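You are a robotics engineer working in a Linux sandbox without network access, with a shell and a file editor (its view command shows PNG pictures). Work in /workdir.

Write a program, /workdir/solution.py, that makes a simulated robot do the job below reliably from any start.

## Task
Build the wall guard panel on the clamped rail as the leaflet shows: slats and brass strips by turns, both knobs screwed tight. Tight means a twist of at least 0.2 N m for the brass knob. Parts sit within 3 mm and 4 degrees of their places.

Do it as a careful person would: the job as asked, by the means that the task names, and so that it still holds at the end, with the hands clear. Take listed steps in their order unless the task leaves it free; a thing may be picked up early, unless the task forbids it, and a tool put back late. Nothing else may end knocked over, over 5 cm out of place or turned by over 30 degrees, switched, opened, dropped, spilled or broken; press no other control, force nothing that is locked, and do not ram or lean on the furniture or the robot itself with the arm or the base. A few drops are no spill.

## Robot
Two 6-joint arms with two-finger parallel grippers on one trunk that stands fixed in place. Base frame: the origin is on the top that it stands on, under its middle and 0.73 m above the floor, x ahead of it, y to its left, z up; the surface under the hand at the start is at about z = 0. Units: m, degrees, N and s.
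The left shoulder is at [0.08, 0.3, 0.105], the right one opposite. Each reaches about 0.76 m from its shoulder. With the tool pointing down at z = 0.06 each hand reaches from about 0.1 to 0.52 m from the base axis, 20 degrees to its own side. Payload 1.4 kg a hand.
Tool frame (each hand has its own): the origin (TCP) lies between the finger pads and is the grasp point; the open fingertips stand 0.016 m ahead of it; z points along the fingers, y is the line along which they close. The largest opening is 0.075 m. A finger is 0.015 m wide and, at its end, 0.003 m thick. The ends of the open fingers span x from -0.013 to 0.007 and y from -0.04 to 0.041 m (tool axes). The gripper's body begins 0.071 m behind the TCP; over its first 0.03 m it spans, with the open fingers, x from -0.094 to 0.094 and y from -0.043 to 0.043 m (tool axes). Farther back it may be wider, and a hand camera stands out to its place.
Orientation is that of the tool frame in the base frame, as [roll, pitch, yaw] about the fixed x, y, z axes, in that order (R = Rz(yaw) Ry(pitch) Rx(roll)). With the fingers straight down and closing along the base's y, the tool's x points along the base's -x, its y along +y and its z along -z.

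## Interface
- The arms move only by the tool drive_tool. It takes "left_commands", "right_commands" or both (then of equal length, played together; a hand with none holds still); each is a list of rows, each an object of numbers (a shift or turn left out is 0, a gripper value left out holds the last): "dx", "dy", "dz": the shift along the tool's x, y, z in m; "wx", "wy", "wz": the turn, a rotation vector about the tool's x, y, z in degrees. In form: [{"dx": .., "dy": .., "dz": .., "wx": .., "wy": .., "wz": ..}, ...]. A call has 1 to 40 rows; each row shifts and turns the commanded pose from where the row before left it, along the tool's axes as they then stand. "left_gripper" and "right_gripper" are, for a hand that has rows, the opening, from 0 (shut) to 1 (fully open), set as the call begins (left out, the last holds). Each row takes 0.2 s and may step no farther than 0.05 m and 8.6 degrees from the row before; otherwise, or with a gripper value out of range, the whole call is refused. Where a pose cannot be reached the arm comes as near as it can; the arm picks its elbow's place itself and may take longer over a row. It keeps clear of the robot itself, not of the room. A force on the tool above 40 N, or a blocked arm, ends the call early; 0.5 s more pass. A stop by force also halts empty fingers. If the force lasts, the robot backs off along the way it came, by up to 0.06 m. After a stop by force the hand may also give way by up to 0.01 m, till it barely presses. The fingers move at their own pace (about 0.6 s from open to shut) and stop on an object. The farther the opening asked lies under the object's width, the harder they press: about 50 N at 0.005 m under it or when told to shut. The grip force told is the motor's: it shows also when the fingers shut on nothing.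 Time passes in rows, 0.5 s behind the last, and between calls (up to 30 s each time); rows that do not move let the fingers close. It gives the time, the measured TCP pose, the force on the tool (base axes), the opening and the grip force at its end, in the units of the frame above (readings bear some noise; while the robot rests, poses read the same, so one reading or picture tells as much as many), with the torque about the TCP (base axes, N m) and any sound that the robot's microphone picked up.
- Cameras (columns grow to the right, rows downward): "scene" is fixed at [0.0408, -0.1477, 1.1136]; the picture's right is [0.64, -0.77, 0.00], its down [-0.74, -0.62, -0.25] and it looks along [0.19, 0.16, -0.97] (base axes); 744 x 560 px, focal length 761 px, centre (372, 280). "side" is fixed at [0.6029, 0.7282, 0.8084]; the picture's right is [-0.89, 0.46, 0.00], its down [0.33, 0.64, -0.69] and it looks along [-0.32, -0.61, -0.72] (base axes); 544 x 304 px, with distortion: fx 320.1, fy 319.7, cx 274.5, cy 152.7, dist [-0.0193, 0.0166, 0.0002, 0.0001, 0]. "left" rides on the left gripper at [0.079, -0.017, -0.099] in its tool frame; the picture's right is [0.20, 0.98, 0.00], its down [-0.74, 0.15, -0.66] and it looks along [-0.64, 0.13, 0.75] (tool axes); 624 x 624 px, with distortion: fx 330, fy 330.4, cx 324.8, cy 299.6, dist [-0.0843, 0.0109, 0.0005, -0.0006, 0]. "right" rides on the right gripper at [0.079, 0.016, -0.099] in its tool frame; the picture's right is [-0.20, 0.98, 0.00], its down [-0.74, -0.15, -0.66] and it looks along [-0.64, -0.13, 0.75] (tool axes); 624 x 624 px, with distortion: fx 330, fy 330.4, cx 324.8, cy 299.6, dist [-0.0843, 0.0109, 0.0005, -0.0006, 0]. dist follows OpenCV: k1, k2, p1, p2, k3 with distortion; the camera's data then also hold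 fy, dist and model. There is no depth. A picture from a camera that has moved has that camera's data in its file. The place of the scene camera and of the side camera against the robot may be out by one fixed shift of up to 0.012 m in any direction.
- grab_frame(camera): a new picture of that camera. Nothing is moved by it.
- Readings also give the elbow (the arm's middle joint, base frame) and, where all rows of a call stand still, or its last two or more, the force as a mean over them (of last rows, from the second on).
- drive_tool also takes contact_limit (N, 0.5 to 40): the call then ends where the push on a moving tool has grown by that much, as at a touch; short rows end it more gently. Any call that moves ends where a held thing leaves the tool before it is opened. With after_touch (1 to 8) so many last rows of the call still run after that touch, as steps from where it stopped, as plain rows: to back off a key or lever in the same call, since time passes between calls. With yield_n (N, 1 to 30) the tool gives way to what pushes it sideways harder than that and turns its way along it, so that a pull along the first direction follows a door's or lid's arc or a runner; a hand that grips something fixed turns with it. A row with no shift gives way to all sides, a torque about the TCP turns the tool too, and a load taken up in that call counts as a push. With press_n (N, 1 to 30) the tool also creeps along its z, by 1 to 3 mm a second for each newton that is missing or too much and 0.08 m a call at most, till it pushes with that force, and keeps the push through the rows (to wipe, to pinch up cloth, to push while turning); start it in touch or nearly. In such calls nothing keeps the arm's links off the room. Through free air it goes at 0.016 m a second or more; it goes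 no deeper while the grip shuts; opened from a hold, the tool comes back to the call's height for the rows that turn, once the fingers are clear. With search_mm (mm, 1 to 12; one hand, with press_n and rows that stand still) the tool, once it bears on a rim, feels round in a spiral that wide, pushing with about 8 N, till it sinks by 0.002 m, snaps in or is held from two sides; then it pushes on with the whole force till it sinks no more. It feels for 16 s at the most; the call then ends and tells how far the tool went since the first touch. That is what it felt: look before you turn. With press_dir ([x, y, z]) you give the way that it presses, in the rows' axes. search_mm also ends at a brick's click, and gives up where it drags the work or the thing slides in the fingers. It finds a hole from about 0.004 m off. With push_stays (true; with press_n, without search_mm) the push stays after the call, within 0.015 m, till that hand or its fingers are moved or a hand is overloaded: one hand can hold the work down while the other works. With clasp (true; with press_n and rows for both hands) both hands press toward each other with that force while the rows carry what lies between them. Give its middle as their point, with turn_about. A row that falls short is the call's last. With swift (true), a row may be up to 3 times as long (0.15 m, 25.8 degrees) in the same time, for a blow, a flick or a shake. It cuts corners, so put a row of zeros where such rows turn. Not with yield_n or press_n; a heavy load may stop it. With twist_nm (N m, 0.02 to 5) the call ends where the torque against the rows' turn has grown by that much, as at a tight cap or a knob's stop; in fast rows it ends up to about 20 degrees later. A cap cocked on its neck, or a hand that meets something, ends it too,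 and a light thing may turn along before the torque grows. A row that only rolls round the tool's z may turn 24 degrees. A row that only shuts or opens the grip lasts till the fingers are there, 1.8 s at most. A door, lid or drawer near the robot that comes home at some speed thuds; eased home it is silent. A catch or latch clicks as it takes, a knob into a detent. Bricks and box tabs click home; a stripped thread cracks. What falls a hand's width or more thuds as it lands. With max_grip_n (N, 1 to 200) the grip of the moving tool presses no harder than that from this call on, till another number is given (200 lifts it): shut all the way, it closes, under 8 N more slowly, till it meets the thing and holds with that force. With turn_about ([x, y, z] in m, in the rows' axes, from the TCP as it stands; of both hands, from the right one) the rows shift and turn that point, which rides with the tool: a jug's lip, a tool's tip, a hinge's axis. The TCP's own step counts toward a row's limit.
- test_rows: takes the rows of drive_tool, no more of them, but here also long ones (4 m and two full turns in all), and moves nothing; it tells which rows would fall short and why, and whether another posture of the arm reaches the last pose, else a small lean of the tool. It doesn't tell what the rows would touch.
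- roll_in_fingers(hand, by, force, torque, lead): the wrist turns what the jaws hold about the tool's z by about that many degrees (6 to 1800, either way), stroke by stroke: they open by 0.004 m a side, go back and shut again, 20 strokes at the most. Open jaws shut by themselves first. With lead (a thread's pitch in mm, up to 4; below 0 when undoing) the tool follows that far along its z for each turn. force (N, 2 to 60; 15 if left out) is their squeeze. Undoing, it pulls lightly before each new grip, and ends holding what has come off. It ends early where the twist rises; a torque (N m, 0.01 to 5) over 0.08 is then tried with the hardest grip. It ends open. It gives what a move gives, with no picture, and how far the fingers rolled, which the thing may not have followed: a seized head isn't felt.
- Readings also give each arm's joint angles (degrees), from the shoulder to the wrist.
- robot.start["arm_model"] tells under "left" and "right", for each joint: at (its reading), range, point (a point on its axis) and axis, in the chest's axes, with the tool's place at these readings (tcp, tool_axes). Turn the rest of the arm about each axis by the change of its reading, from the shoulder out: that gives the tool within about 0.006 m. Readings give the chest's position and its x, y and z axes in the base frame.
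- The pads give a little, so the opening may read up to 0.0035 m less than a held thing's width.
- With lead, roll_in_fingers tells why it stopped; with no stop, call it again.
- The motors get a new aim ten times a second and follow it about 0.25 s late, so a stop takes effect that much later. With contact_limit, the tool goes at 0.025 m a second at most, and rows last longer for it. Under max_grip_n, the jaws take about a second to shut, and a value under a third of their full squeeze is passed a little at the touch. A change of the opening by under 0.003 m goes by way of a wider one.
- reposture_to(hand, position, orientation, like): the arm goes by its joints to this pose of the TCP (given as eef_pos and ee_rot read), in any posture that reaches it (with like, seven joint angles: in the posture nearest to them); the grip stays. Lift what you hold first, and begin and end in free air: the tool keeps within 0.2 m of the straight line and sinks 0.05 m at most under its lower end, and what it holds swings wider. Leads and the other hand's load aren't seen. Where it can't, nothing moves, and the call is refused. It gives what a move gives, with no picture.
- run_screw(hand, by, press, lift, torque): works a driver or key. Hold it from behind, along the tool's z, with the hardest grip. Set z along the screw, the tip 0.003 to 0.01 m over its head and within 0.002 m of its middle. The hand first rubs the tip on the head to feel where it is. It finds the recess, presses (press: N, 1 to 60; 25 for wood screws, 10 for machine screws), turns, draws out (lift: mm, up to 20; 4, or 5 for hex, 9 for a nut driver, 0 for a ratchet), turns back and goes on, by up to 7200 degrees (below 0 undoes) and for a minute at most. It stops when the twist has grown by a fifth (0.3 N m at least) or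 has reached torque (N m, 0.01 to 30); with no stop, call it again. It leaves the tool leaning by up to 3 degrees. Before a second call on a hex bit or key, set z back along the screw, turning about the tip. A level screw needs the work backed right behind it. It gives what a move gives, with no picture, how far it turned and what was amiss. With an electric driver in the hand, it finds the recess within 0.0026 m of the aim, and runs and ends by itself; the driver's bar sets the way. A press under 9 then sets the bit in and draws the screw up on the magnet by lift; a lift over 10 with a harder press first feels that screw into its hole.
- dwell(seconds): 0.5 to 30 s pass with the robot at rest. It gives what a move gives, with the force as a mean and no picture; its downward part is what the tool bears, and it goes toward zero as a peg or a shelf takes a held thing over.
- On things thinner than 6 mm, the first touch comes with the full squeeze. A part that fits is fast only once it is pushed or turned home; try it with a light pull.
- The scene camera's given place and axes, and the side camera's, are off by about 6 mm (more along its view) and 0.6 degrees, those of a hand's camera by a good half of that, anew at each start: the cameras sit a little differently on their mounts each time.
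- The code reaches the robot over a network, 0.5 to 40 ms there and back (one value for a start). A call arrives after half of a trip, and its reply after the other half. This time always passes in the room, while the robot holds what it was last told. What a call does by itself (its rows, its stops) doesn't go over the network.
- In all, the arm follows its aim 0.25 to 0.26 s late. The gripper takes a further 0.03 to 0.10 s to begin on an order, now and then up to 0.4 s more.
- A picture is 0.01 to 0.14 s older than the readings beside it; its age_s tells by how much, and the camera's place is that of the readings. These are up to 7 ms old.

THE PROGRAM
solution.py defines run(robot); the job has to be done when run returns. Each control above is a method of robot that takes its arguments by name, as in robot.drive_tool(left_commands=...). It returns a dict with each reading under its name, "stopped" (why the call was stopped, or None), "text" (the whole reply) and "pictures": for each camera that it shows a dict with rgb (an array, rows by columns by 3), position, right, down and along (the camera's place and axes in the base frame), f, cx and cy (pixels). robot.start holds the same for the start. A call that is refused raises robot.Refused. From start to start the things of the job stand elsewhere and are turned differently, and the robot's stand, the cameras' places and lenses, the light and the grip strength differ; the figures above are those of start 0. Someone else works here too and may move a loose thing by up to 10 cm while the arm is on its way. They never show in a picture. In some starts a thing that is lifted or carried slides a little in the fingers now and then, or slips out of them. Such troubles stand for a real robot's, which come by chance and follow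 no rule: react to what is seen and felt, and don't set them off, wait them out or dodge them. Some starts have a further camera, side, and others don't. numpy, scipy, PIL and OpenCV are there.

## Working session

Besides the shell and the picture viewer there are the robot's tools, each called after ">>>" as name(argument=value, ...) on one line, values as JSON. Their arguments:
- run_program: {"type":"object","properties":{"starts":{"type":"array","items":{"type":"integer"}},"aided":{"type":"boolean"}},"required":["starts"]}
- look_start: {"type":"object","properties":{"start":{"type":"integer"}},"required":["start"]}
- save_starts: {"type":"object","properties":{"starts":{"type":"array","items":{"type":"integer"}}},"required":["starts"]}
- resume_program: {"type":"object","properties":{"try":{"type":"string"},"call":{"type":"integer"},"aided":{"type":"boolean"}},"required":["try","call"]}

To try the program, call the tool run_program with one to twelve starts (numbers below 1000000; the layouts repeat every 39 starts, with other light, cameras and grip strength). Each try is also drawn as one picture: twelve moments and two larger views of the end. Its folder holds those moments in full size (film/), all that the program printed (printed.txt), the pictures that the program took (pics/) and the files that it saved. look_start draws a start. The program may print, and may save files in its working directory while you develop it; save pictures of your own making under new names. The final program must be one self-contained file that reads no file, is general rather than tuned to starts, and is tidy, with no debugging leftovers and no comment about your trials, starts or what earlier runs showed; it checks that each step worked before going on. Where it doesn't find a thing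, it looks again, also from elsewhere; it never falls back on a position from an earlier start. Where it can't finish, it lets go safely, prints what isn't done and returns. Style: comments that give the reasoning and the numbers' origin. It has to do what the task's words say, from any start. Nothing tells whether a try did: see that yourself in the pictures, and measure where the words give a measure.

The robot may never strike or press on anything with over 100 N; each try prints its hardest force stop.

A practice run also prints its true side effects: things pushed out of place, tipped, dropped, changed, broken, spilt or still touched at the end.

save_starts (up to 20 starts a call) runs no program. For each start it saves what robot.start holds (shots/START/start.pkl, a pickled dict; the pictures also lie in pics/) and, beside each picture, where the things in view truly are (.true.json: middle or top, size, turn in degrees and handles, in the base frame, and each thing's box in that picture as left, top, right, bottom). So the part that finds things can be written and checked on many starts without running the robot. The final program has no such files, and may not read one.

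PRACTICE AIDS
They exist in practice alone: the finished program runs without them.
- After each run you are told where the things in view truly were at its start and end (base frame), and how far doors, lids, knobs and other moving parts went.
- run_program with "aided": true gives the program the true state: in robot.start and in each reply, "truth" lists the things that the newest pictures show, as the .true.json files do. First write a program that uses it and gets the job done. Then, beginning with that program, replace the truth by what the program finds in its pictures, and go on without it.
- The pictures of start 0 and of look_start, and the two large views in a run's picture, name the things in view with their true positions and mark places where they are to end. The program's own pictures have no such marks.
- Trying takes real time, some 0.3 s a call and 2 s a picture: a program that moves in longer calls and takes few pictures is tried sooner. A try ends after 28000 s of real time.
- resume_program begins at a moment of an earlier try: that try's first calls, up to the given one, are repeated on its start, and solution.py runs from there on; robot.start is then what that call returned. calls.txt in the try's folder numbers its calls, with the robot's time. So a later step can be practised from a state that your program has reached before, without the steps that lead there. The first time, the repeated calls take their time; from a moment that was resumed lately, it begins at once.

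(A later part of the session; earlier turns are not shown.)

```bash
cd /workdir; ls; wc src/*.py; cat build.py; cat dev/x2.py
```

```text
build.py
dev
pics
runs
shots
solution.py
src
src_019
src_020
start0
tmp
   110    506   3718 src/10_base.py
   184   1311   9638 src/20_shapes.py
   286   2057  16363 src/30_vision.py
   192   1411  10786 src/35_search.py
   294   2182  16512 src/40_arm.py
   133    950   7201 src/50_space.py
   307   2303  17602 src/55_plan.py
   271   1618  13833 src/60_bench.py
    73    506   4394 src/65_choose.py
   449   2811  23698 src/70_job.py
  2299  15655 123745 total
"""python build.py [devmodule]: joins src/*.py into solution.py; with a dev module the dev run() is appended."""
import glob,sys
s=''.join(open(f).read() for f in sorted(glob.glob('/workdir/src/*.py')))
open('/workdir/dev/sol.py','w').write(s)
if len(sys.argv)>1:
    if sys.argv[1]=='-': sys.exit()
    s="import os; os.environ['OMP_NUM_THREADS']=os.environ['OPENBLAS_NUM_THREADS']='1'\n"+s+'\n\n'+''.join(open(f'/workdir/dev/{m}.py').read() for m in sys.argv[1:])
open('/workdir/solution.py','w').write(s)
class Enough(Exception): pass
class Dev(Job):
    setbacks=0; limit=3; mode='full'
    def on_setback(s,t):
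        if not isinstance(t,Setback): import traceback; print(traceback.format_exc())
        print('   at',s.robot.n); s.robot.save(); s.setbacks+=1
        if s.setbacks>s.limit: raise Enough
    def next_step(s):
        s.robot.save(); step=Job.next_step(s)
        if step and s.mode=='bars' and step[0] is KNOB: return None
        if step and s.mode=='short' and step[0] is SLAT:
            if not s.built(RAIL): return RAIL,lambda arm:rail_routes(s.jig,arm.side)
            if not s.built(KNOB): return KNOB,lambda arm:knob_routes(s.jig,1)+knob_routes(s.jig,-1)
            return None
        return step
def run(robot):
    global JOB
    import sys,resource
    sys.stdout=_Tee()
    robot=Recorder(robot); start=int(os.getcwd().split('start')[-1].split('_')[0])
    try:
        if robot.now>0: job=restore(robot,RESUME)
        else:
            JOB=job=Dev(robot); job.begin(); snapshot(job)
        job.mode=MODES.get(start,MODE); job.limit=LIMIT
        job.work(); job.finish()
    except Enough: pass
    finally: robot.save(); print('END',robot.n,robot.now,robot.npic,round(_tm.process_time()),resource.getrusage(0).ru_maxrss//1000,'MB'); sys.stdout=sys.stdout.out
MODES={}; MODE="full"; LIMIT=4
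RESUME='/workdir/runs/018_start19/snap130.pkl'
```

```bash
cd /workdir; cat src/10_base.py src/40_arm.py
```

```text
"""Builds the wall guard panel on the clamped rail, in the leaflet's order: two stiles, slats and
brass strips by turns, the top rail, two knobs.

The fits are about a millimetre, while the arms' readings are off by millimetres and degrees. So
the program first calibrates arms and cameras on the clamped rail, finds the loose parts, and then
measures each part once more before it is taken, in the hand before it goes in, and in its place.
All measuring is one operation: shapes of known size are aligned with the edges in the pictures.

Units are m, rad, N and s. A pose is a 4 x 4 matrix; a small change of pose is a rotation vector
about the pose's own origin followed by a shift, both in the base's axes.
"""
from contextlib import suppress

import cv2
import numpy as np
from scipy import linalg, ndimage, sparse
from scipy.spatial import ConvexHull
from scipy.spatial.distance import cdist
from scipy.spatial.transform import Rotation

MM = 0.001
DEG = np.pi / 180
RANDOM = np.random.default_rng(0)


class Setback(Exception):
    """A step did not work out; the text says how."""


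class NoWay(Setback):
    """The arm has not moved, because it found no way."""


class Slipped(Setback):
    """The fingers have lost their hold."""


class NotSeen(Setback):
    """The pictures do not show a part where it should be."""


# ---------------------------------------------------------------------------------------- poses

def pose(axes, origin):
    """Pose(s) from rotation matrices and positions."""
    axes, origin = np.asarray(axes, float), np.asarray(origin, float)
    result = np.zeros(np.broadcast_shapes(axes.shape[:-2], origin.shape[:-1]) + (4, 4))
    result[..., :3, :3], result[..., :3, 3], result[..., 3, 3] = axes, origin, 1
    return result


def shift(x=0.0, y=0.0, z=0.0):
    return pose(np.eye(3), np.stack(np.broadcast_arrays(x, y, z), -1))


def spin(axis, angle):
    """Turn(s) about 'x', 'y' or 'z'."""
    i, j = {'x': (1, 2), 'y': (2, 0), 'z': (0, 1)}[axis]
    result = np.tile(np.eye(4), np.shape(angle) + (1, 1))
    result[..., i, i] = result[..., j, j] = np.cos(angle)
    result[..., j, i] = np.sin(angle)
    result[..., i, j] = -np.sin(angle)
    return result


def inv(T):
    axes = np.swapaxes(T[..., :3, :3], -1, -2)
    return pose(axes, -(axes @ T[..., :3, 3:])[..., 0])


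def apply(T, points):
    """Points (n, 3) carried by pose(s) T."""
    return points @ np.swapaxes(T[..., :3, :3], -1, -2) + T[..., None, :3, 3]


def nudge(T, change):
    change = np.asarray(change, float)
    return pose(Rotation.from_rotvec(change[..., :3]).as_matrix() @ T[..., :3, :3],
                T[..., :3, 3] + change[..., 3:])


def offset(T, start):
    """The change that leads from start to T."""
    turned = T[..., :3, :3] @ np.swapaxes(start[..., :3, :3], -1, -2)
    return np.concatenate([Rotation.from_matrix(turned).as_rotvec(), T[..., :3, 3] - start[..., :3, 3]], -1)


def between(start, end, step=5 * MM, angle=2 * DEG):
    """Poses on the straight way, the start left out."""
    change = offset(end, start)
    count = int(np.ceil(max(norm(change[3:]) / step, norm(change[:3]) / angle, 1)))
    return nudge(start, np.outer(np.arange(1, count + 1) / count, change))


def norm(vectors):
    return np.linalg.norm(vectors, axis=-1)


def unit(vectors):
    return vectors / norm(vectors)[..., None]


def grid(*axes):
    """All combinations of the values, one to a row."""
    return np.stack(np.meshgrid(*axes, indexing='ij'), -1).reshape(-1, len(axes))


def spread(turn, move):
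    """Covariance of a change of pose from its standard deviations (one for all axes, or three)."""
    return np.diag(np.r_[np.broadcast_to(turn, 3), np.broadcast_to(move, 3)] ** 2)


# ----------------------------------------------------------------------------------------- arms
# Joints, alike for both arms: swing about z; shoulder, elbow and wrist pitch; wrist yaw; roll.
# Lengths and ranges are those of robot.start["arm_model"].

LOWEST = np.array([-148, -88, 2, -88, -88, -118]) * DEG
HIGHEST = np.array([148, 118, 175, 88, 88, 118]) * DEG
SHOULDER, UPPER_ARM, FOREARM, ELBOW_CRANK, WRIST = 0.02, 0.264, 0.245, 0.06, 0.074
TOOL = shift(0.044, 0, 0.1663)      # the grasp point from the wrist's centre: it is off the roll axis
FULL_OPENING = 0.075


def links(q):
    """Poses of upper arm, forearm, wrist and tool, from the arm's mount."""
    upper = spin('z', q[..., 0]) @ shift(SHOULDER) @ spin('y', q[..., 1])
    fore = upper @ shift(z=UPPER_ARM) @ spin('y', q[..., 2])
    wrist = fore @ shift(-ELBOW_CRANK, 0, FOREARM) @ spin('y', q[..., 3])
    tool = wrist @ shift(z=WRIST) @ spin('x', q[..., 4]) @ spin('z', q[..., 5]) @ TOOL
    return np.stack([upper, fore, wrist, tool], -3)


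def joints(T):
    """Joint angles for tool poses seen from the mount (elbow up); the arm is stretched where it is too short."""
    centre = (T @ inv(TOOL))[..., :3, 3]
    swing = np.arctan2(centre[..., 1], centre[..., 0])
    axes = spin('z', -swing) @ T
    pitch = np.arctan2(axes[..., 0, 2], axes[..., 2, 2])
    out = np.hypot(centre[..., 0], centre[..., 1]) - SHOULDER - WRIST * np.sin(pitch)
    up = centre[..., 2] - WRIST * np.cos(pitch)
    fore = np.hypot(FOREARM, ELBOW_CRANK)
    cosine = (out ** 2 + up ** 2 - UPPER_ARM ** 2 - fore ** 2) / (2 * UPPER_ARM * fore)
    bend = np.arccos(np.clip(cosine, -1, 1))
    shoulder = np.arctan2(out, up) - np.arctan2(fore * np.sin(bend), UPPER_ARM + fore * np.cos(bend))
    elbow = bend + np.arctan2(ELBOW_CRANK, FOREARM)
    return np.stack([swing, shoulder, elbow, (pitch - shoulder - elbow + np.pi) % (2 * np.pi) - np.pi,
                     -np.arcsin(np.clip(axes[..., 1, 2], -1, 1)), np.arctan2(axes[..., 1, 0], axes[..., 1, 1])], -1)


def sag(q):
    """What the joints give beyond their readings under the arm's weight: the shoulder and the wrist's yaw
    fall through their play, and the wrist bends. Torques (N m) are estimates from the links' sizes; play
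    and give were measured with the hand cameras."""
    fore = q[..., 1] + q[..., 2]
    hand = fore + q[..., 3]
    yaw = 0.48 * np.sin(q[..., 4]) * np.cos(hand)
    wrist = (1.07 + 0.48 * np.cos(q[..., 4])) * np.sin(hand) - 0.23 * np.cos(hand)
    elbow = wrist + 4.93 * np.sin(fore) - 1.44 * np.cos(fore)
    shoulder = elbow + 8.5 * np.sin(q[..., 1])
    return DEG * np.stack([0 * yaw, 0.3 * np.tanh(shoulder / 0.2) + 0.02 * shoulder, 0.02 * elbow, 0.2 * wrist,
                           0.1 * np.tanh(yaw / 0.05) + 0.2 * yaw, 0 * yaw], -1)


def joint_room(q):
    """How far the joints are from their ends, and from the two places where a small step of the tool takes a
    large one of theirs: the stretched elbow (14 degrees), and the wrist over the swing axis."""
    pitches = np.cumsum(q[..., 1:4], -1)
    out = SHOULDER + np.sin(pitches) @ [UPPER_ARM, FOREARM, WRIST] - ELBOW_CRANK * np.cos(pitches[..., 1])
    return np.min([np.minimum(q - LOWEST, HIGHEST - q).min(-1), (q[..., 2] - 24 * DEG) / 2, (out - 0.045) / 0.25], 0)


def row_of_balls(start, end, radius, count):
    return np.c_[np.linspace(start, end, count), np.full(count, radius)] * MM


def carry(T, balls):
    centres = apply(T, balls[..., :3])
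    return np.concatenate([centres, np.broadcast_to(balls[..., 3:], centres.shape[:-1] + (1,))], -1)


def finger_balls():
    """One finger with its pad at y = 0: a wedge that widens and thickens towards the gripper's body."""
    rows = []
    for z, back, radius in ((13.5, -8, 2), (10, -10, 2), (5, -12, 2.5), (-1, -15, 3), (-8, -18, 4), (-17, -23, 5.5),
                            (-28, -28, 7), (-42, -36, 9), (-60, -76, 13)):
        front = 9 - radius
        rows.append(row_of_balls((back, radius, z), (front, radius, z), radius, int((front - back) / 1.7 / radius) + 2))
    return np.concatenate(rows)


# The arm as balls (x, y, z, radius) in the frames of its links, drawn over pictures of it with some room.
ARM_BALLS = [row_of_balls((0, 0, 60), (0, 0, 264), 48, 6),
             np.r_[row_of_balls((0, 0, 0), (-55, 0, 45), 50, 3), row_of_balls((-60, 0, 90), (-60, 0, 245), 42, 5)],
             np.r_[row_of_balls((-55, 0, 20), (-55, 0, 74), 42, 3), row_of_balls((0, 0, 30), (0, 0, 74), 40, 2)]]
HAND_BALLS = np.concatenate([row_of_balls((x, -33, -81), (x, 33, -81), 12, 5) for x in (-8, -80)]
                            + [row_of_balls((-26, y, -83), (-62, y, -83), 14, 3) for y in (-31, 31)]
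                            + [row_of_balls((-44, 0, -100), (-44, 0, -166), 36, 4)])
FINGER_BALLS = finger_balls()
MAST_BALLS = np.r_[row_of_balls((0, 0, 0), (0, 0, 0), 55, 1), row_of_balls((0, 0, 50), (0, 0, 500), 31, 19)]
# The robot's fixed parts, with the berth that the robot itself keeps from them (as test_rows tells).
MAST = Body(column('mast', (53, 64), (35, 114), (19, 1100)), np.eye(4))
STANDS = [Body(kind, shift(0.06, y)) for y in (0.3, -0.3) for kind in
          (column('shoulder', (68, 130), (50, 170)), furniture('foot', ((-40, 40), (-104, 104), (0, 12)), ((-48, 48), (-92, 92), (0, 50))))]


class HandCamera(Camera):
    """A camera on a gripper. Its errors are the whole arm's: the readings are worked out from a mount (6) and
    from joint zeros (6) that are not quite the true ones, and the camera has its own seat on the gripper (6)."""

    def __init__(self, name, picture, mount, reading):
        super().__init__(name, picture)
        self.mount, self.seat, self.sample = mount, inv(reading) @ self.given, picture
        self.errors = np.zeros(18)
        # Wrist zeros make up most of the data sheet's 2 to 6 degrees. In the start pose the grasp point is
        # read right to a few millimetres all the same, which ties the mount's error to theirs.
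        doubt = linalg.block_diag(spread(0.8 * DEG, 30 * MM), spread(0.6 * DEG, 3 * DEG), spread(0.4 * DEG, 4 * MM))
        tips = np.array([links(self.posture(reading, step))[3, :3, 3] for step in 1e-5 * np.eye(19, 18)])
        slopes = (tips[:18] - tips[18]).T / 1e-5
        self.doubt = doubt - doubt @ slopes.T @ np.linalg.solve(slopes @ doubt @ slopes.T + np.eye(3) * (3 * MM) ** 2, slopes @ doubt)

    def posture(self, reading, errors):
        """The true joint angles when the tool's pose is read so."""
        return joints(inv(nudge(self.mount, errors[:6])) @ reading) + errors[6:12]

    def scatter(self, slopes):
        """Play in the joints, most of it in those that no weight holds to one side."""
        play = slopes[:, 6:12] * np.array([0.13, 0.05, 0.05, 0.05, 0.08, 0.1]) * DEG
        return play @ play.T + spread(0.07 * DEG, 0.4 * MM)

    def true_seat(self, errors):
        return nudge(self.seat, errors[12:])

    def blank_view(self, hand):
        """A view that only serves to tell what would be shown past these balls (in the tool's frame)."""
        view = View(self, self.sample)
        view.T = self.true_seat(self.errors)
        view.hide(hand)
        return view

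    def locate(self, given, errors):
        q = self.posture(given @ inv(self.seat), errors)
        return self.mount @ links(q + sag(q))[3] @ self.true_seat(errors)


class Arm:
    """One arm. Joint angles and poses are the true ones, as far as the calibration goes; only the reading and
    the aim are in the robot's own terms."""

    FRICTION = np.array([0.11, 0.18, 0.17, 0.17, 0.2, 0.17]) * DEG      # how far a moving joint trails its aim

    def __init__(self, robot, name):
        self.robot, self.name, self.side = robot, name, 1 if name == 'left' else -1
        self.mount = shift(0.06, 0.3 * self.side, 0.105)
        self.read(robot.start)
        self.camera = HandCamera(name, robot.start['pictures'][name], self.mount, self.reading)
        self.aim = self.reading         # the pose that the motors were last told
        self.load = None                # the part in the fingers
        self.hold = np.eye(4)           # its pose in the tool's frame
        self.droop = np.zeros(6)        # what the aim must lead the joints by against the weight
        self.drag = np.zeros(6)         # which way each joint last moved, from -1 to 1

    def read(self, reply):
        angles = Rotation.from_euler('xyz', reply[self.name + '_ee_rot'], degrees=True)
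        self.reading = pose(angles.as_matrix(), reply[self.name + '_eef_pos'])
        self.opening, self.joint_readings = reply[self.name + '_grip_width'], reply[self.name + '_joint angles']
        self.force, self.torque = (np.array(reply[self.name + '_wrist_' + what]) for what in ('force', 'torque'))
        self.reply = reply  # dev

    def posture(self, reading):
        return self.camera.posture(reading, self.camera.errors)

    @property
    def q(self):
        return self.posture(self.reading)

    def believed(self, q):
        """The tool's pose as the robot reads it in these postures."""
        return nudge(self.mount, self.camera.errors[:6]) @ links(q - self.camera.errors[6:12])[..., 3, :, :]

    def links(self, q):
        return self.mount @ links(q + sag(q))

    def tool(self, q=None):
        return self.links(self.q if q is None else q)[..., 3, :, :]

    def solve(self, T):
        q = joints(inv(self.mount) @ T)
        return q - sag(q)

    def leeway(self, q):
        """Room for the joints: the true ones have their stops, and the robot has limits for those that it believes in."""
        room = np.array(joint_room(q))
        near = room > 0
        if near.any():
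            room[near] = np.minimum(room[near], joint_room(joints(inv(self.mount) @ self.believed(q[near]))))
        return room

    def mirror(self, degrees):
        """A posture that is given for the left arm."""
        return np.array(degrees) * DEG * [self.side, 1, 1, 1, self.side, self.side]

    def hand(self, T, opening):
        """Balls that cover the gripper at the tool's pose(s): both fingers, its body, and the camera on its stalk."""
        middle = (86, -18 * self.side, -110)        # of the camera's housing, a cube of 20 mm
        balls = np.r_[FINGER_BALLS, FINGER_BALLS * [1, -1, 1, 1], HAND_BALLS,
                      row_of_balls((-5, 0, -120), middle, 7, 9), row_of_balls(middle, middle, 17, 1)]
        apart = np.repeat([0.5, -0.5, 0], [len(FINGER_BALLS), len(FINGER_BALLS), len(HAND_BALLS) + 10])
        balls = carry(T, balls)
        balls[..., :3] += (np.asarray(opening)[..., None] * T[..., :3, 1])[..., None, :] * apart[:, None]
        return balls

    def balls(self, q=None, opening=None):
        """Balls that cover the whole arm, from the shoulder out."""
        frames = self.links(self.q if q is None else q)
        return np.concatenate([carry(frames[..., k, :, :], balls) for k, balls in enumerate(ARM_BALLS)]
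                              + [self.hand(frames[..., 3, :, :], self.opening if opening is None else opening)], -2)

    def drive(self, aims, **options):
        """Sends the motors through these joint angles, one row each. Returns why it stopped short, or None."""
        believed = joints(inv(self.mount) @ self.believed(np.clip(aims, LOWEST - DEG, HIGHEST + DEG)))
        poses = self.mount @ links(np.clip(believed, LOWEST + 0.2 * DEG, HIGHEST - 0.2 * DEG))[:, 3]
        for first in range(0, len(poses), 40):
            batch = poses[first:first + 40]
            changes = offset(inv(np.r_[[self.aim], batch[:-1]]) @ batch, np.eye(4)) / [DEG, DEG, DEG, 1, 1, 1]
            rows = [dict(zip(('wx', 'wy', 'wz', 'dx', 'dy', 'dz'), change.tolist())) for change in changes]
            reply = self.robot.drive_tool(**{self.name + '_commands': rows}, **options)
            self.read(reply)
            self.aim = self.reading if reply['stopped'] else batch[-1]
            if reply['stopped']:
                return reply['stopped']
            if 'out of reach' in reply['text']:
                self.relax()
                return 'the robot keeps it off its own body'
        return None

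    def relax(self):
        """Makes the present pose the aim. Rows count from the aim, so it has to be known, even where the robot
        has changed it to keep clear of itself."""
        self.aim, self.droop = self.reading, np.zeros(6)
        with suppress(self.robot.Refused):
            self.read(self.robot.reposture_to(hand=self.name, position=self.aim[:3, 3].tolist(), like=self.joint_readings,
                                              orientation=Rotation.from_matrix(self.aim[:3, :3]).as_euler('xyz', degrees=True).tolist()))

    def follow(self, way, speed, free=True, creep=0.15 * MM, **options):
        """Goes through these joint angles with the tool at that speed (m/s) at most. The aim leads each joint by
        its friction and its droop. After a free move, what is still amiss is put down to the droop."""
        way = np.r_[[self.q], way]
        fine = np.concatenate([way[:1]] + [np.linspace(a, b, int(np.abs(b - a).max() / (0.5 * DEG)) + 2)[1:]
                                           for a, b in zip(way, way[1:])])
        aims = [self.posture(self.aim)]
        for before, q in zip(fine, fine[1:]):
            self.drag = np.clip(self.drag + (q - before) / (0.3 * DEG), -1, 1)
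            aims.append(q + self.droop + self.FRICTION * self.drag)
        aims = np.array(aims)
        poses = links(aims)[:, 3]
        change = offset(poses[1:], poses[:-1])
        turn = np.maximum(norm(change[:, :3]), np.abs(np.diff(aims, axis=0)).max(1))
        length = np.r_[0, np.cumsum(np.maximum(norm(change[:, 3:]), 0.2 * turn) + 1e-9)]
        # The arm trembles the more the faster it goes, so the last rows shrink to a creep. A row lasts
        # 0.2 s and may turn 8.6 degrees.
        stride = min(0.2 * speed, 0.2 * 8 * DEG)
        left = np.r_[0, np.cumsum(np.minimum(stride, creep * 1.7 ** np.minimum(np.arange(2000), 20)))]
        left = left[:max(np.searchsorted(left, length[-1]), 3) + 1]
        ticks = length[-1] * (1 - left[-2::-1] / left[-1])
        stopped = self.drive(np.stack([np.interp(ticks, length, angles) for angles in aims.T], 1), **options)
        # An arm that still trails at the end of a long move may be called blocked, though nothing pushes it.
        if stopped and not ('blocked' in stopped and norm(self.force) < 6 and np.abs(way[-1] - self.q).max() < 4 * DEG):
            raise (Slipped if 'left the tool' in stopped else Setback)(f'the {self.name} arm: {stopped}')
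        if free and not stopped:
            self.droop = 0.5 * (self.droop + self.posture(self.aim) - self.FRICTION * self.drag - self.q)
            if np.abs(self.droop).max() > 2.6 * DEG:        # twice what weight explains
                note('RELAX', self.droop[:3] / DEG * MM, self.droop[3:] / DEG * MM)
                self.relax()

    def glide(self, poses, speed=0.06, free=True):
        """Takes the tool through these poses on straight lines."""
        poses = [self.tool()] + list(poses)
        way = self.solve(np.concatenate([between(a, b) for a, b in zip(poses, poses[1:])]))
        if self.leeway(way).min() < min(self.leeway(way[:1])[0], 0) - 2 * DEG:
            raise NoWay(f'the {self.name} arm cannot reach that far')
        self.follow(way, speed, free)

    def home_in(self, T, across, height, points=np.zeros((1, 3))):
        """Repeats a free move until these points of the tool's frame are so near to where the pose T puts them."""
        for _ in range(6):
            self.glide([T])
            miss = apply(self.tool(), points) - apply(T, points)
            if norm(miss / [across, across, height]).max() < 1:
                return
        if norm(miss).max() > 6 * MM:
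            raise Setback(f'something holds the {self.name} arm back')

    def twist(self, point):
        """The torque on the resting hand about the vertical through this point, counterclockwise from above."""
        self.read(self.robot.dwell(seconds=1))
        return self.torque[2] + np.cross(self.tool()[:3, 3] - point, self.force)[2]

    def grip(self, opening, force=200):
        """Sets the fingers; the arm's aim stays."""
        reply = self.robot.drive_tool(**{self.name + '_commands': [{'dx': 0.0}] * 2, self.name + '_gripper': opening / FULL_OPENING},
                                      max_grip_n=force)
        self.read(reply)
        if reply['stopped']:
            self.aim = self.reading
```

```bash
cd /workdir; cat src/50_space.py src/55_plan.py
```

```text
# ----------------------------------------------------------------------------------- free space

FAR = 0.03      # gaps wider than this are all the same
ARM_COUNT, FINGER_COUNT = sum(map(len, ARM_BALLS)), 2 * len(FINGER_BALLS)
SEEN_BY_ITSELF = slice(ARM_COUNT, -10)      # the balls of an arm that can show in its own camera


def bulky(balls):
    """An arm's balls with the berth that the robot keeps between its two arms."""
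    balls = balls.copy()
    balls[..., 3] += np.where(np.arange(balls.shape[-2]) < ARM_COUNT, 14, 5) * MM
    return balls


def gaps_around(balls, bodies, others=()):
    """How far each of the balls is from the nearest of the bodies and of the other balls."""
    flat = balls.reshape(-1, 4)
    gaps = np.full(len(flat), FAR)
    low, high = ((flat[:, :3] + side * (flat[:, 3:] + FAR)).T.copy() for side in (-1, 1))
    lowest, highest = low.min(1, initial=9), high.max(1, initial=-9)

    def near(corners):
        start, end = corners.min(0), corners.max(0)
        if (start > highest).any() or (end < lowest).any():
            return ()
        i = np.nonzero((low[2] < end[2]) & (low[1] < end[1]) & (high[1] > start[1]))[0]
        return i[(low[0, i] < end[0]) & (high[0, i] > start[0]) & (high[2, i] > start[2])]

    for body in bodies:
        for box, corners in zip(body.kind.boxes, apply(body.T, body.kind.box_corners)):
            if len(i := near(corners)):
                local = (flat[i, :3] - body.T[:3, 3]) @ body.T[:3, :3]
                gaps[i] = np.minimum(gaps[i], body.kind.distance(local, box) - flat[i, 3])
    for first in range(0, len(others), 19):
        some = others[first:first + 19]
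        if len(i := near(np.r_[some[:, :3] - some[:, 3:], some[:, :3] + some[:, 3:]])):
            gaps[i] = np.minimum(gaps[i], (cdist(flat[i, :3], some[:, :3]) - some[:, 3]).min(1) - flat[i, 3])
    return gaps.reshape(balls.shape[:-1])


class Space:
    """What one arm has to keep clear of: these bodies and balls, and the robot's own fixed parts."""

    def __init__(self, arm, bodies, balls=np.zeros((0, 4))):
        self.arm, self.bodies, self.balls = arm, bodies, balls

    def clearance(self, q, opening, carried=np.zeros((0, 4))):
        """The least gap around the arm and the balls that it carries (in the tool's frame), in each posture.
        The fingers may come closer to things than the rest, whose shape is known less well."""
        balls, tool = self.arm.balls(q, opening), self.arm.tool(q)
        balls[..., :ARM_COUNT, 3] += 3 * MM
        balls[..., ARM_COUNT + FINGER_COUNT:, 3] += 3 * MM
        # The robot keeps its berth from where it believes the hand to be.
        believed = carry(self.arm.believed(q) @ inv(tool), balls[..., ARM_COUNT - len(ARM_BALLS[2]):, :])
        balls = np.concatenate([balls, carry(tool, carried)], -2)
        hand, upper = balls[..., ARM_COUNT::2, :], balls[..., :len(ARM_BALLS[0]):2, :]
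        own = norm(hand[..., None, :3] - upper[..., None, :, :3]) - hand[..., 3:] - upper[..., None, :, 3]
        return np.min([gaps_around(balls, self.bodies + [MAST], self.balls).min(-1), own.min((-1, -2)) - 6 * MM,
                       gaps_around(believed, STANDS + [MAST]).min(-1),
                       gaps_around(carry(tool, carried), STANDS).min(-1, initial=FAR)], 0)

    def way(self, goal, opening, carried=np.zeros((0, 4))):
        """Postures to pass on the way to the goal, with as wide a berth as can be had; None if there is no way."""
        ends = np.array([self.arm.q, goal])
        tips, gaps = self.arm.tool(ends)[:, :3, 3], self.clearance(ends, opening, carried)
        cramped = min(self.arm.leeway(ends).min() - DEG, 0)
        for berth, tries in ((25 * MM, 60), (14 * MM, 150), (7 * MM, 400)):
            def free(a, b):
                # No point of the arm moves more than about 10 mm from one check to the next.
                q = np.linspace(a, b, int(np.abs(b - a) @ [0.5, 0.45, 0.4, 0.25, 0.2, 0.15] / 0.012) + 2)
                # Near the two ends, the berth need be no wider than it is there.
                away = norm(self.arm.tool(q)[:, None, :3, 3] - tips)
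                needed = np.minimum(berth, (gaps - 1.5 * MM + 6 * berth * away).min(1))
                return self.arm.leeway(q).min() > cramped and all(
                    (self.clearance(q[some], opening, carried) > needed[some]).all()
                    for some in (slice(len(q) % 6 // 2, None, 6), slice(None)))

            way = connect(*ends, free, tries)
            if way is not None:
                return (self.tighten(way, free) if len(carried) and len(way) > 2 else way)[1:]
        return None

    def tighten(self, way, free):
        """Makes the way shorter and lower: a part that slips out should not fall far, nor on other things."""
        def exposure(*postures):
            tips = self.arm.tool(np.concatenate([np.linspace(a, b, 8) for a, b in zip(postures, postures[1:])]))[:, :3, 3]
            return norm(np.diff(tips, axis=0)) @ (tips[1:, 2] + tips[:-1, 2] + 0.1)

        way.insert(-1, (way[-2] + way[-1]) / 2)
        for k in RANDOM.integers(1, len(way) - 1, 100):
            before, here, after = way[k - 1:k + 2]
            straight = before + RANDOM.uniform(0.1, 0.9) * (after - before)
            new = here + (straight - here) * RANDOM.uniform(0, 0.8) * (RANDOM.random(6) < 0.7) + RANDOM.normal(0, 3 * DEG, 6)
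            if exposure(before, new, after) < 0.99 * exposure(before, here, after) and free(before, new) and free(new, after):
                way[k] = new
        return shortened(way, free)


def random_postures(count):
    """Postures with the hand somewhere over the bench."""
    return RANDOM.uniform(np.array([-110, -65, 32, -70, -80, -112]) * DEG, np.array([110, 70, 150, 84, 80, 112]) * DEG,
                          (count, 6))


def connect(start, goal, free, tries):
    """Grows trees of free straight moves from both ends until they meet (RRT-Connect), then cuts corners."""
    if free(start, goal):
        return [start, goal]
    trees = [[start]], [[goal]]         # each branch is the whole way from its root
    for k in range(tries):
        near, far = trees[k % 2], trees[1 - k % 2]
        toward = random_postures(1)[0]
        if k % 4 < 2:                   # most ways lead up and over
            toward = 0.25 * toward + 0.75 * np.r_[near[0][0][0], np.array([-30, 85, 60]) * DEG, near[0][0][4:]]
        branch = min(near, key=lambda way: norm(way[-1] - toward))
        step = branch[-1] + (toward - branch[-1]) * min(1, RANDOM.uniform(10, 50) * DEG / norm(toward - branch[-1]))
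        if not free(branch[-1], step):
            continue
        near.append(branch + [step])
        other = min(far, key=lambda way: norm(way[-1] - step))
        if free(step, other[-1]):
            return shortened(near[-1] + other[::-1] if k % 2 == 0 else other + near[-1][::-1], free)
    return None


def shortened(way, free):
    """The way without the postures that it can do without."""
    kept = [0]
    while kept[-1] < len(way) - 1:
        kept.append(next(j for j in range(len(way) - 1, kept[-1], -1) if j == kept[-1] + 1 or free(way[kept[-1]], way[j])))
    return [way[j] for j in kept]


# ------------------------------------------------------------------------------ grasps and routes

ROD, ROD_TOP, FOOT, STILE_TOP, RAIL_TOP = 0.128, 0.2035, 0.023, 0.175, 0.193
GROOVE = 0.115                          # from the rail's middle to the bottom of a groove
PAD = grid(np.linspace(-9, 7, 5), [0], np.linspace(-9, 15, 9)) * MM      # points on a pad, in the tool's frame
NARROWEST = 1.2 * MM                    # gaps for the fingers; the arms hit their aim to about 0.7 mm
HALF_TURNS = [np.eye(4)] + [spin(axis, np.pi) for axis in 'xyz']


class Grasps:
    """All ways to take a kind of part across two of its faces: the tool's poses in the part's frame, the
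    width between the pads, and a cost that grows as the hold gets weaker."""

    def __init__(self, kind, along, depths, weight):
        long = 2 if kind is KNOB else kind.half.argmax()
        axis, sides = np.eye(3)[long], np.delete(np.eye(3), long, 0)
        angle, lean, place, depth = grid(np.arange(0, 360, 15 if kind is KNOB else 90) * DEG,
                                         np.arange(0, 360, 5) * DEG, np.array(along) * MM, np.array(depths) * MM).T
        y = np.c_[np.cos(angle), np.sin(angle)] @ sides
        z = np.cos(lean)[:, None] * np.cross(axis, y) + np.sin(lean)[:, None] * axis
        # Depth is how far the fingertips, 16 mm ahead of the grasp point, pass the part's axis.
        self.poses = pose(np.stack([np.cross(y, z), y, z], -1), np.outer(place, axis)) @ shift(MM, 0, depth - 0.016)
        self.directions = np.arange(len(y)) // (len(along) * len(depths))
        self.widths = np.full(len(y), 2 * kind.half[0]) if kind is KNOB else 2 * np.abs(y) @ kind.half
        pads = apply(self.poses, PAD)
        if kind is KNOB:                # the pads touch it along a line, below its dome
            touching = 3 * ((norm(pads[..., :2]) < 3 * MM) & (np.abs(pads[..., 2] + 3 * MM) < 7 * MM)).mean(1)
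        else:
            touching = (np.abs(pads) < kind.half).all(-1).mean(1)
        self.costs = 3 * (1 - np.minimum(touching, 0.7)) + weight * np.abs(place) + np.where(touching < 0.18, np.inf, 0)


# The farther from its middle a part is held, the more its weight twists it in the fingers; brass is heavy.
GRASPS = {STILE: Grasps(STILE, range(-60, 61, 15), (8, 12, 16), 12),
          SLAT: Grasps(SLAT, range(-80, 81, 8), (1, 3, 5, 7), 12),
          STRIP: Grasps(STRIP, range(-72, 73, 6), (-1.5, 0, 1.5, 3.5, 6), 40),
          RAIL: Grasps(RAIL, range(-70, 71, 10), (3, 5, 7), 20),
          KNOB: Grasps(KNOB, (-6, -4, -2, 0), (3, 6), 0)}


class Route:
    """How a part is put down: its poses from the first, in free air, to the last, where it rests. Marks are the
    points of it that have to hit a hole, and gates the numbers of the poses at which one after the other is in.
    It may be let go at any of the last few (slack) poses."""

    def __init__(self, poses, marks=((0, 0, 0),), gates=(), slack=1, builds=True):
        self.poses, self.marks = np.array(poses), np.array(marks, float)
        self.gates, self.slack, self.builds = gates, slack, builds

    def miss(self, T, number):
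        """How far each mark of a part at T is from where that pose of the route puts it."""
        return apply(T, self.marks) - apply(self.poses[number], self.marks)

    def guides(self, T):
        """Whether a part at T is past the last gate, so that it can only go straight up or down."""
        return bool(self.builds and norm(self.miss(T, -1)[:, :2]).max() < 5 * MM and norm(offset(T, self.poses[-1])[:3]) < 15 * DEG
                    and self.miss(T, self.gates[-1])[:, 2].max() < 6 * MM)

    def seats(self, T):
        """Whether it is in its place, with some room to the 3 mm and 4 degrees that are asked for."""
        change = offset(T, self.poses[-1])
        return norm(change[3:]) < 2.8 * MM and norm(change[:3]) < 4 * DEG and self.miss(T, -1)[:, 2].max() < 2.5 * MM


def stile_routes(jig, side):
    """Straight down the rod, the groove facing inward; a stile is the same either way up."""
    over_rod = jig.T @ shift(0, side * ROD) @ spin('z', -side * np.pi / 2) @ shift(3 * MM, 0, STILE.half[2])
    heights = np.r_[ROD_TOP + 8 * MM, np.linspace(ROD_TOP - 12 * MM, FOOT, 5)]
    return [Route(over_rod @ shift(z=heights) @ flip, apply(flip, np.array([[-3 * MM, 0, -STILE.half[2]]])), [1])
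            for flip in HALF_TURNS[:2]]


# Where the hand cannot go all the way down, a bar slides the rest. It would take 78 mm of slant to leave a groove.
SLIDES = np.array([48, 40, 32, 24, 18, 13, 9, 6, 3, 0]) * MM


def bar_routes(jig, kind, height, side):
    """A bar is only 2 mm shorter than the grooves are apart. So one end goes in first, with the bar 4.5 mm short
    of that groove's bottom; it is then pushed up to the bottom, which gives the other end all of the play."""
    def end_at(short, z, slope):
        return (jig.T @ shift(0, side * (GROOVE - short), z) @ spin('z', side * np.pi / 2) @ spin('y', slope)
                @ shift(-kind.half[0], 0, kind.half[2]))

    inside = max(STILE_TOP - 8 * MM, height + 8 * MM)       # in the flare, with room for a finger below the bar
    entry = [end_at(4.5 * MM, STILE_TOP + 5 * MM, 3 * DEG), end_at(4.5 * MM, inside, 3 * DEG),
             end_at(-0.5 * MM, inside, 3 * DEG), end_at(0, inside, 0)]
    lifts = np.r_[np.linspace(inside - height, SLIDES[0], 3)[:-1], SLIDES].clip(0, inside - height)
    poses = np.array(entry + [end_at(MM, height + lift, 0) for lift in lifts])
    ends = np.array([[1, 0, -1], [-1, 0, -1]]) * kind.half
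    return [Route(poses @ flip, apply(flip, ends), [3], len(SLIDES)) for flip in HALF_TURNS]


def rail_routes(jig, side):
    """One hole after the other: the first rod then holds its end while the second hole is lined up."""
    def hole_at(z, slope):
        return (jig.T @ shift(0, side * ROD, z) @ spin('z', side * np.pi / 2) @ spin('y', slope)
                @ shift(-ROD, 0, RAIL.half[2]))

    poses = np.array([hole_at(ROD_TOP + 6 * MM, 3 * DEG), hole_at(ROD_TOP - 8 * MM, 3 * DEG),
                      hole_at(ROD_TOP - 9 * MM, 0), hole_at(STILE_TOP, 0)])
    holes = np.array([[ROD, 0, -RAIL.half[2]], [-ROD, 0, -RAIL.half[2]]])
    return [Route(poses @ flip, apply(flip, holes), [1, 2]) for flip in HALF_TURNS]


class KnobRoute(Route):
    """Onto the rod's tip, and through a first clockwise stroke in which the thread takes."""

    def __init__(self, on_tip):
        poses = on_tip @ shift(z=np.array([6, 0, 0, 0]) * MM) @ spin('z', np.array([0, 0, -45, -90]) * DEG)
        super().__init__(poses, [[0, 0, -KNOB.half[2]]], [1])

    def guides(self, T):
        """Whether the knob is on the rod, however far it is turned."""
        miss = self.miss(T, -1)[0]
        return norm(miss[:2]) < 3 * MM and -0.015 < miss[2] < 3 * MM and T[2, 2] > np.cos(10 * DEG)

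    seats = guides


def knob_routes(jig, side):
    return [KnobRoute(jig.T @ shift(0, side * ROD, ROD_TOP + KNOB.half[2]) @ spin('z', turn)) for turn in np.arange(0, 360, 15) * DEG]


def pick_poses(T):
    """The tool on its way in, at the part, and lifted."""
    return np.stack([T @ shift(z=-0.045), T @ shift(z=-0.02), T, shift(z=0.02) @ T, shift(z=0.045) @ T], -3)


class Plan:
    """One arm takes one part with one grasp along one route, and lets go at the route's pose number last."""

    def __init__(self, cost, arm, part, index, spare, route, last):
        self.cost, self.arm, self.part, self.index, self.route, self.last = cost, arm, part, index, route, last
        self.grasp, self.width = GRASPS[part.kind].poses[index], GRASPS[part.kind].widths[index]
        self.opening = self.width + 2 * spare

    def postures(self):
        return self.arm.solve(np.r_[pick_poses(self.part.T @ self.grasp), self.route.poses[:self.last + 1] @ self.grasp])


def batches(values, size=100):
    return [values[first:first + size] for first in range(0, len(values), size)]


def squeeze(gap):
    """Cost of a narrow gap."""
    return np.where(gap > NARROWEST, 2 * np.maximum(1 - gap / (5 * MM), 0) ** 2 + 0.5 * np.maximum(1 - gap / 0.015, 0), np.inf)


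class Planner:
    """What it costs one arm to handle one kind of part. Grasps are given by their numbers. Costs that come
    from the joints are quick to work out, those from the gaps around the arm are slow."""

    SPARES = np.array([8, 4]) * MM      # how far each open finger stands off the part

    def __init__(self, space, part):
        self.space, self.arm, self.kind, self.grasps = space, space.arm, part.kind, GRASPS[part.kind]
        # A grasp that went wrong, and those like it, are tried again only for want of others.
        self.costs = self.grasps.costs + sum(4 * np.exp(-(norm(offset(self.grasps.poses, grasp)[:, :3]) / (25 * DEG)) ** 2)
                                             for arm, grasp in part.mishaps if arm is self.arm)
        self.firm = np.nonzero(np.isfinite(self.costs))[0]
        self.corners = np.r_[HAND_BALLS[[0, 4, 5, 9]], self.arm.hand(np.eye(4), 0)[-1:]]
        self.on_table = self.firm[self.above_table(rests(part)[:, None] @ self.grasps.poses[self.firm]).any(0)]

    def strain(self, tools):
        """Cost of passing these poses near a joint's end, where little is left for corrections."""
        room = self.arm.leeway(self.arm.solve(tools)).min(-1)
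        return np.where(room > 2.5 * DEG, 2 * np.maximum(1 - room / (12 * DEG), 0) ** 2, np.inf)

    def above_table(self, tools):
        """Whether the hand comes from above or from the side, and keeps off the table."""
        outer = np.r_[self.corners + [0, 0, 0, 3 * MM], FINGER_BALLS[FINGER_BALLS[:, 2] > 0] * [1, 0, 1, 1]]
        heights = tools[..., 2, :3] @ outer[:, :3].T + tools[..., 2, 3:] - outer[:, 3]
        return (tools[..., 2, 2] < 0.1) & (heights > NARROWEST).all(-1)

    def pick_strain(self, T, some):
        """Strain of taking the part from T, or of setting it down there."""
        tools = T @ self.grasps.poses[some]
        possible = self.above_table(tools)
        possible[possible] = self.arm.leeway(self.arm.solve(tools[possible])) > 0
        costs = np.full(possible.shape, np.inf)
        costs[possible] = self.strain(pick_poses(tools[possible]))
        return costs

    def pick_squeeze(self, T, some):
        """Cost of the gaps there, for each of the spares."""
        q, widths = self.arm.solve(pick_poses(T @ self.grasps.poses[some])), self.grasps.widths[some, None]
        return np.stack([0.7 * k + squeeze(self.space.clearance(q, widths + 2 * spare).min(1))
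                         for k, spare in enumerate(self.SPARES)], 1)

    def route_strain(self, routes, some):
        """Strain along each of the routes (rows), as far as the hand has to go."""
        costs = np.full((len(routes), len(some)), np.inf)
        loose = [body for body in self.space.bodies if body.kind in KIT and not body.built]
        for row, route in zip(costs, routes):
            if gaps_around(carry(route.poses, ball_chain(self.kind)), loose).min() > 0:
                near = np.nonzero(self.arm.leeway(self.arm.solve(route.poses[0] @ self.grasps.poses[some])) > 0)[0]
                tools = route.poses[:len(route.poses) - route.slack + 1] @ self.grasps.poses[some[near], None]
                clear = gaps_around(carry(tools, self.corners), self.space.bodies).min((1, 2), initial=1) > 4 * MM
                row[near[clear]] = self.strain(tools[clear])
        return costs

    def route_squeeze(self, routes, some):
        """Cost of the gaps and of the part's slide, for each place to let go at; one route for each grasp."""
        poses = np.array([route.poses for route in routes])
        q = self.arm.solve(poses @ self.grasps.poses[some, None])
        gaps = np.where(self.arm.leeway(q) > 2.5 * DEG, self.space.clearance(q, self.grasps.widths[some, None] + 3 * MM), 0)
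        slides = poses[..., 2, 3] - poses[:, -1:, 2, 3]
        return (squeeze(np.minimum.accumulate(gaps, 1)) + 100 * slides)[:, -routes[0].slack:]

    def plan(self, part, routes, bound):
        """The cheapest plan to bring the part along one of the routes, if one is below the bound."""
        taking = self.costs[self.firm] + self.pick_strain(part.T, self.firm)
        usable, best = self.firm[taking < bound], None
        quick = taking[taking < bound] + self.route_strain(routes, usable)
        order = np.argsort(quick, None)[:3000]
        picking = np.full((len(usable), len(self.SPARES)), np.nan)
        # From the cheapest on, until the rest cannot win.
        for first in range(0, len(order), 50):
            numbers, some = np.unravel_index(order[first:first + 50], quick.shape)
            if quick[numbers[0], some[0]] >= bound:
                break
            new = np.unique(some[np.isnan(picking[some, 0])])
            picking[new] = self.pick_squeeze(part.T, usable[new])
            costs = quick[numbers, some] + picking[some].min(1)
            costs, some, numbers = (a[costs < bound] for a in (costs, some, numbers))
            if len(costs):
                totals = costs[:, None] + self.route_squeeze([routes[k] for k in numbers], usable[some])
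                if totals.min() < bound:
                    bound, (i, j) = totals.min(), np.unravel_index(totals.argmin(), totals.shape)
                    route = routes[numbers[i]]
                    best = Plan(bound, self.arm, part, usable[some[i]], self.SPARES[picking[some[i]].argmin()],
                                route, len(route.poses) - route.slack + j)
        return best

    def assort(self, some, costs):
        """(self, grasps, costs) for a few hundred of the usable grasps: the best from each direction in turn."""
        some, costs = some[np.isfinite(costs)], costs[np.isfinite(costs)]
        direction = self.grasps.directions[some]
        order = np.lexsort([costs + RANDOM.exponential(0.3, len(some)), direction])
        rank = np.arange(len(order)) - np.searchsorted(direction[order], direction[order])
        chosen = order[np.argsort(rank, kind='stable')[:400]]
        return self, some[chosen], costs[chosen]

    def takers(self, T):
        """Grasps that take the part from T and can set it down on the table."""
        some = self.on_table
        costs = self.costs[some] + self.pick_strain(T, some)
        for few in batches(np.nonzero(np.isfinite(costs))[0]):
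            costs[few] += self.pick_squeeze(T, some[few]).min(1)
        return self.assort(some, costs)

    def placers(self, routes):
        """Grasps that can take the part from the table, and bring it along one of the routes."""
        some = self.on_table
        costs = self.grasps.costs[some] + self.route_strain(routes, some)
        numbers, costs = costs.argmin(0), costs.min(0)
        for few in batches(np.nonzero(np.isfinite(costs))[0]):
            costs[few] += self.route_squeeze([routes[k] for k in numbers[few]], some[few]).min(1)
        return self.assort(some, costs)

    def holders(self):
        """Grasps that can take the part from the table."""
        return self.assort(self.on_table, self.grasps.costs[self.on_table])


def rests(part):
    """The ways in which the part can rest on the table. A knob is laid on its side only to turn it over."""
    on_side = list(spin('y', 90 * DEG) @ spin('z', np.arange(4) * 90 * DEG))
    turns = {STILE: HALF_TURNS[:2] + on_side, RAIL: HALF_TURNS[:2], KNOB: on_side if part.T[2, 2] < -0.7 else HALF_TURNS[:1]}
    return np.array([shift(z=-apply(turn, part.kind.box_corners[0])[:, 2].min()) @ turn
                     for turn in turns.get(part.kind, spin('x', np.arange(4) * 90 * DEG))])


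def free_places(space, part, jig):
    """Poses in which the part can rest on the bare table, well apart from everything."""
    x, y, turn = RANDOM.uniform([0.1, jig.T[1, 3] - 0.42, 0], [jig.T[0, 3] + 0.1, jig.T[1, 3] + 0.42, 2 * np.pi], (40000, 3)).T
    poses = shift(x, y) @ spin('z', turn) @ RANDOM.choice(rests(part), len(x))
    others = [body for body in space.bodies if body.kind is not TABLE]
    gaps = gaps_around(carry(poses, ball_chain(part.kind)), others + STANDS + [MAST]).min(1)
    return poses[gaps > 0.012][:1500]


def staging_plan(part, jig, takers, placers, bound):
    """The cheapest plan to set the part down at a place from which it can be taken better. Takers and placers
    are, for either leg, (planner, grasps, costs) of each arm; the plan's cost is that of both legs."""
    places = free_places(placers[0][0].space, part, jig)
    legs = [[(planner, some, costs + np.concatenate([planner.pick_strain(few[:, None], some) for few in batches(places)]))
             for planner, some, costs in leg] for leg in (takers, placers)]
    quick, best = sum(np.min([costs.min(1, initial=np.inf) for _, _, costs in leg], 0) for leg in legs), None
    for k in np.argsort(quick)[:150]:
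        if quick[k] >= bound:
            break
        winners = []
        for leg in legs:
            options = [(np.inf, None, None)]
            for planner, some, costs in leg:
                top = np.argsort(costs[k])[:min(12, np.isfinite(costs[k]).sum())]
                options += zip(costs[k, top] + planner.pick_squeeze(places[k], some[top]).min(1), [planner] * 12, some[top])
            winners.append(min(options, key=lambda option: option[0]))
        (first, planner, index), (second, _, _) = winners
        if first + second < bound:
            bound, spare = first + second, planner.SPARES[planner.pick_squeeze(part.T, [index]).argmin()]
            best = Plan(bound, planner.arm, part, index, spare, Route(shift(z=[0.04, 0.005, 0]) @ places[k], builds=False), 2)
    return best
```

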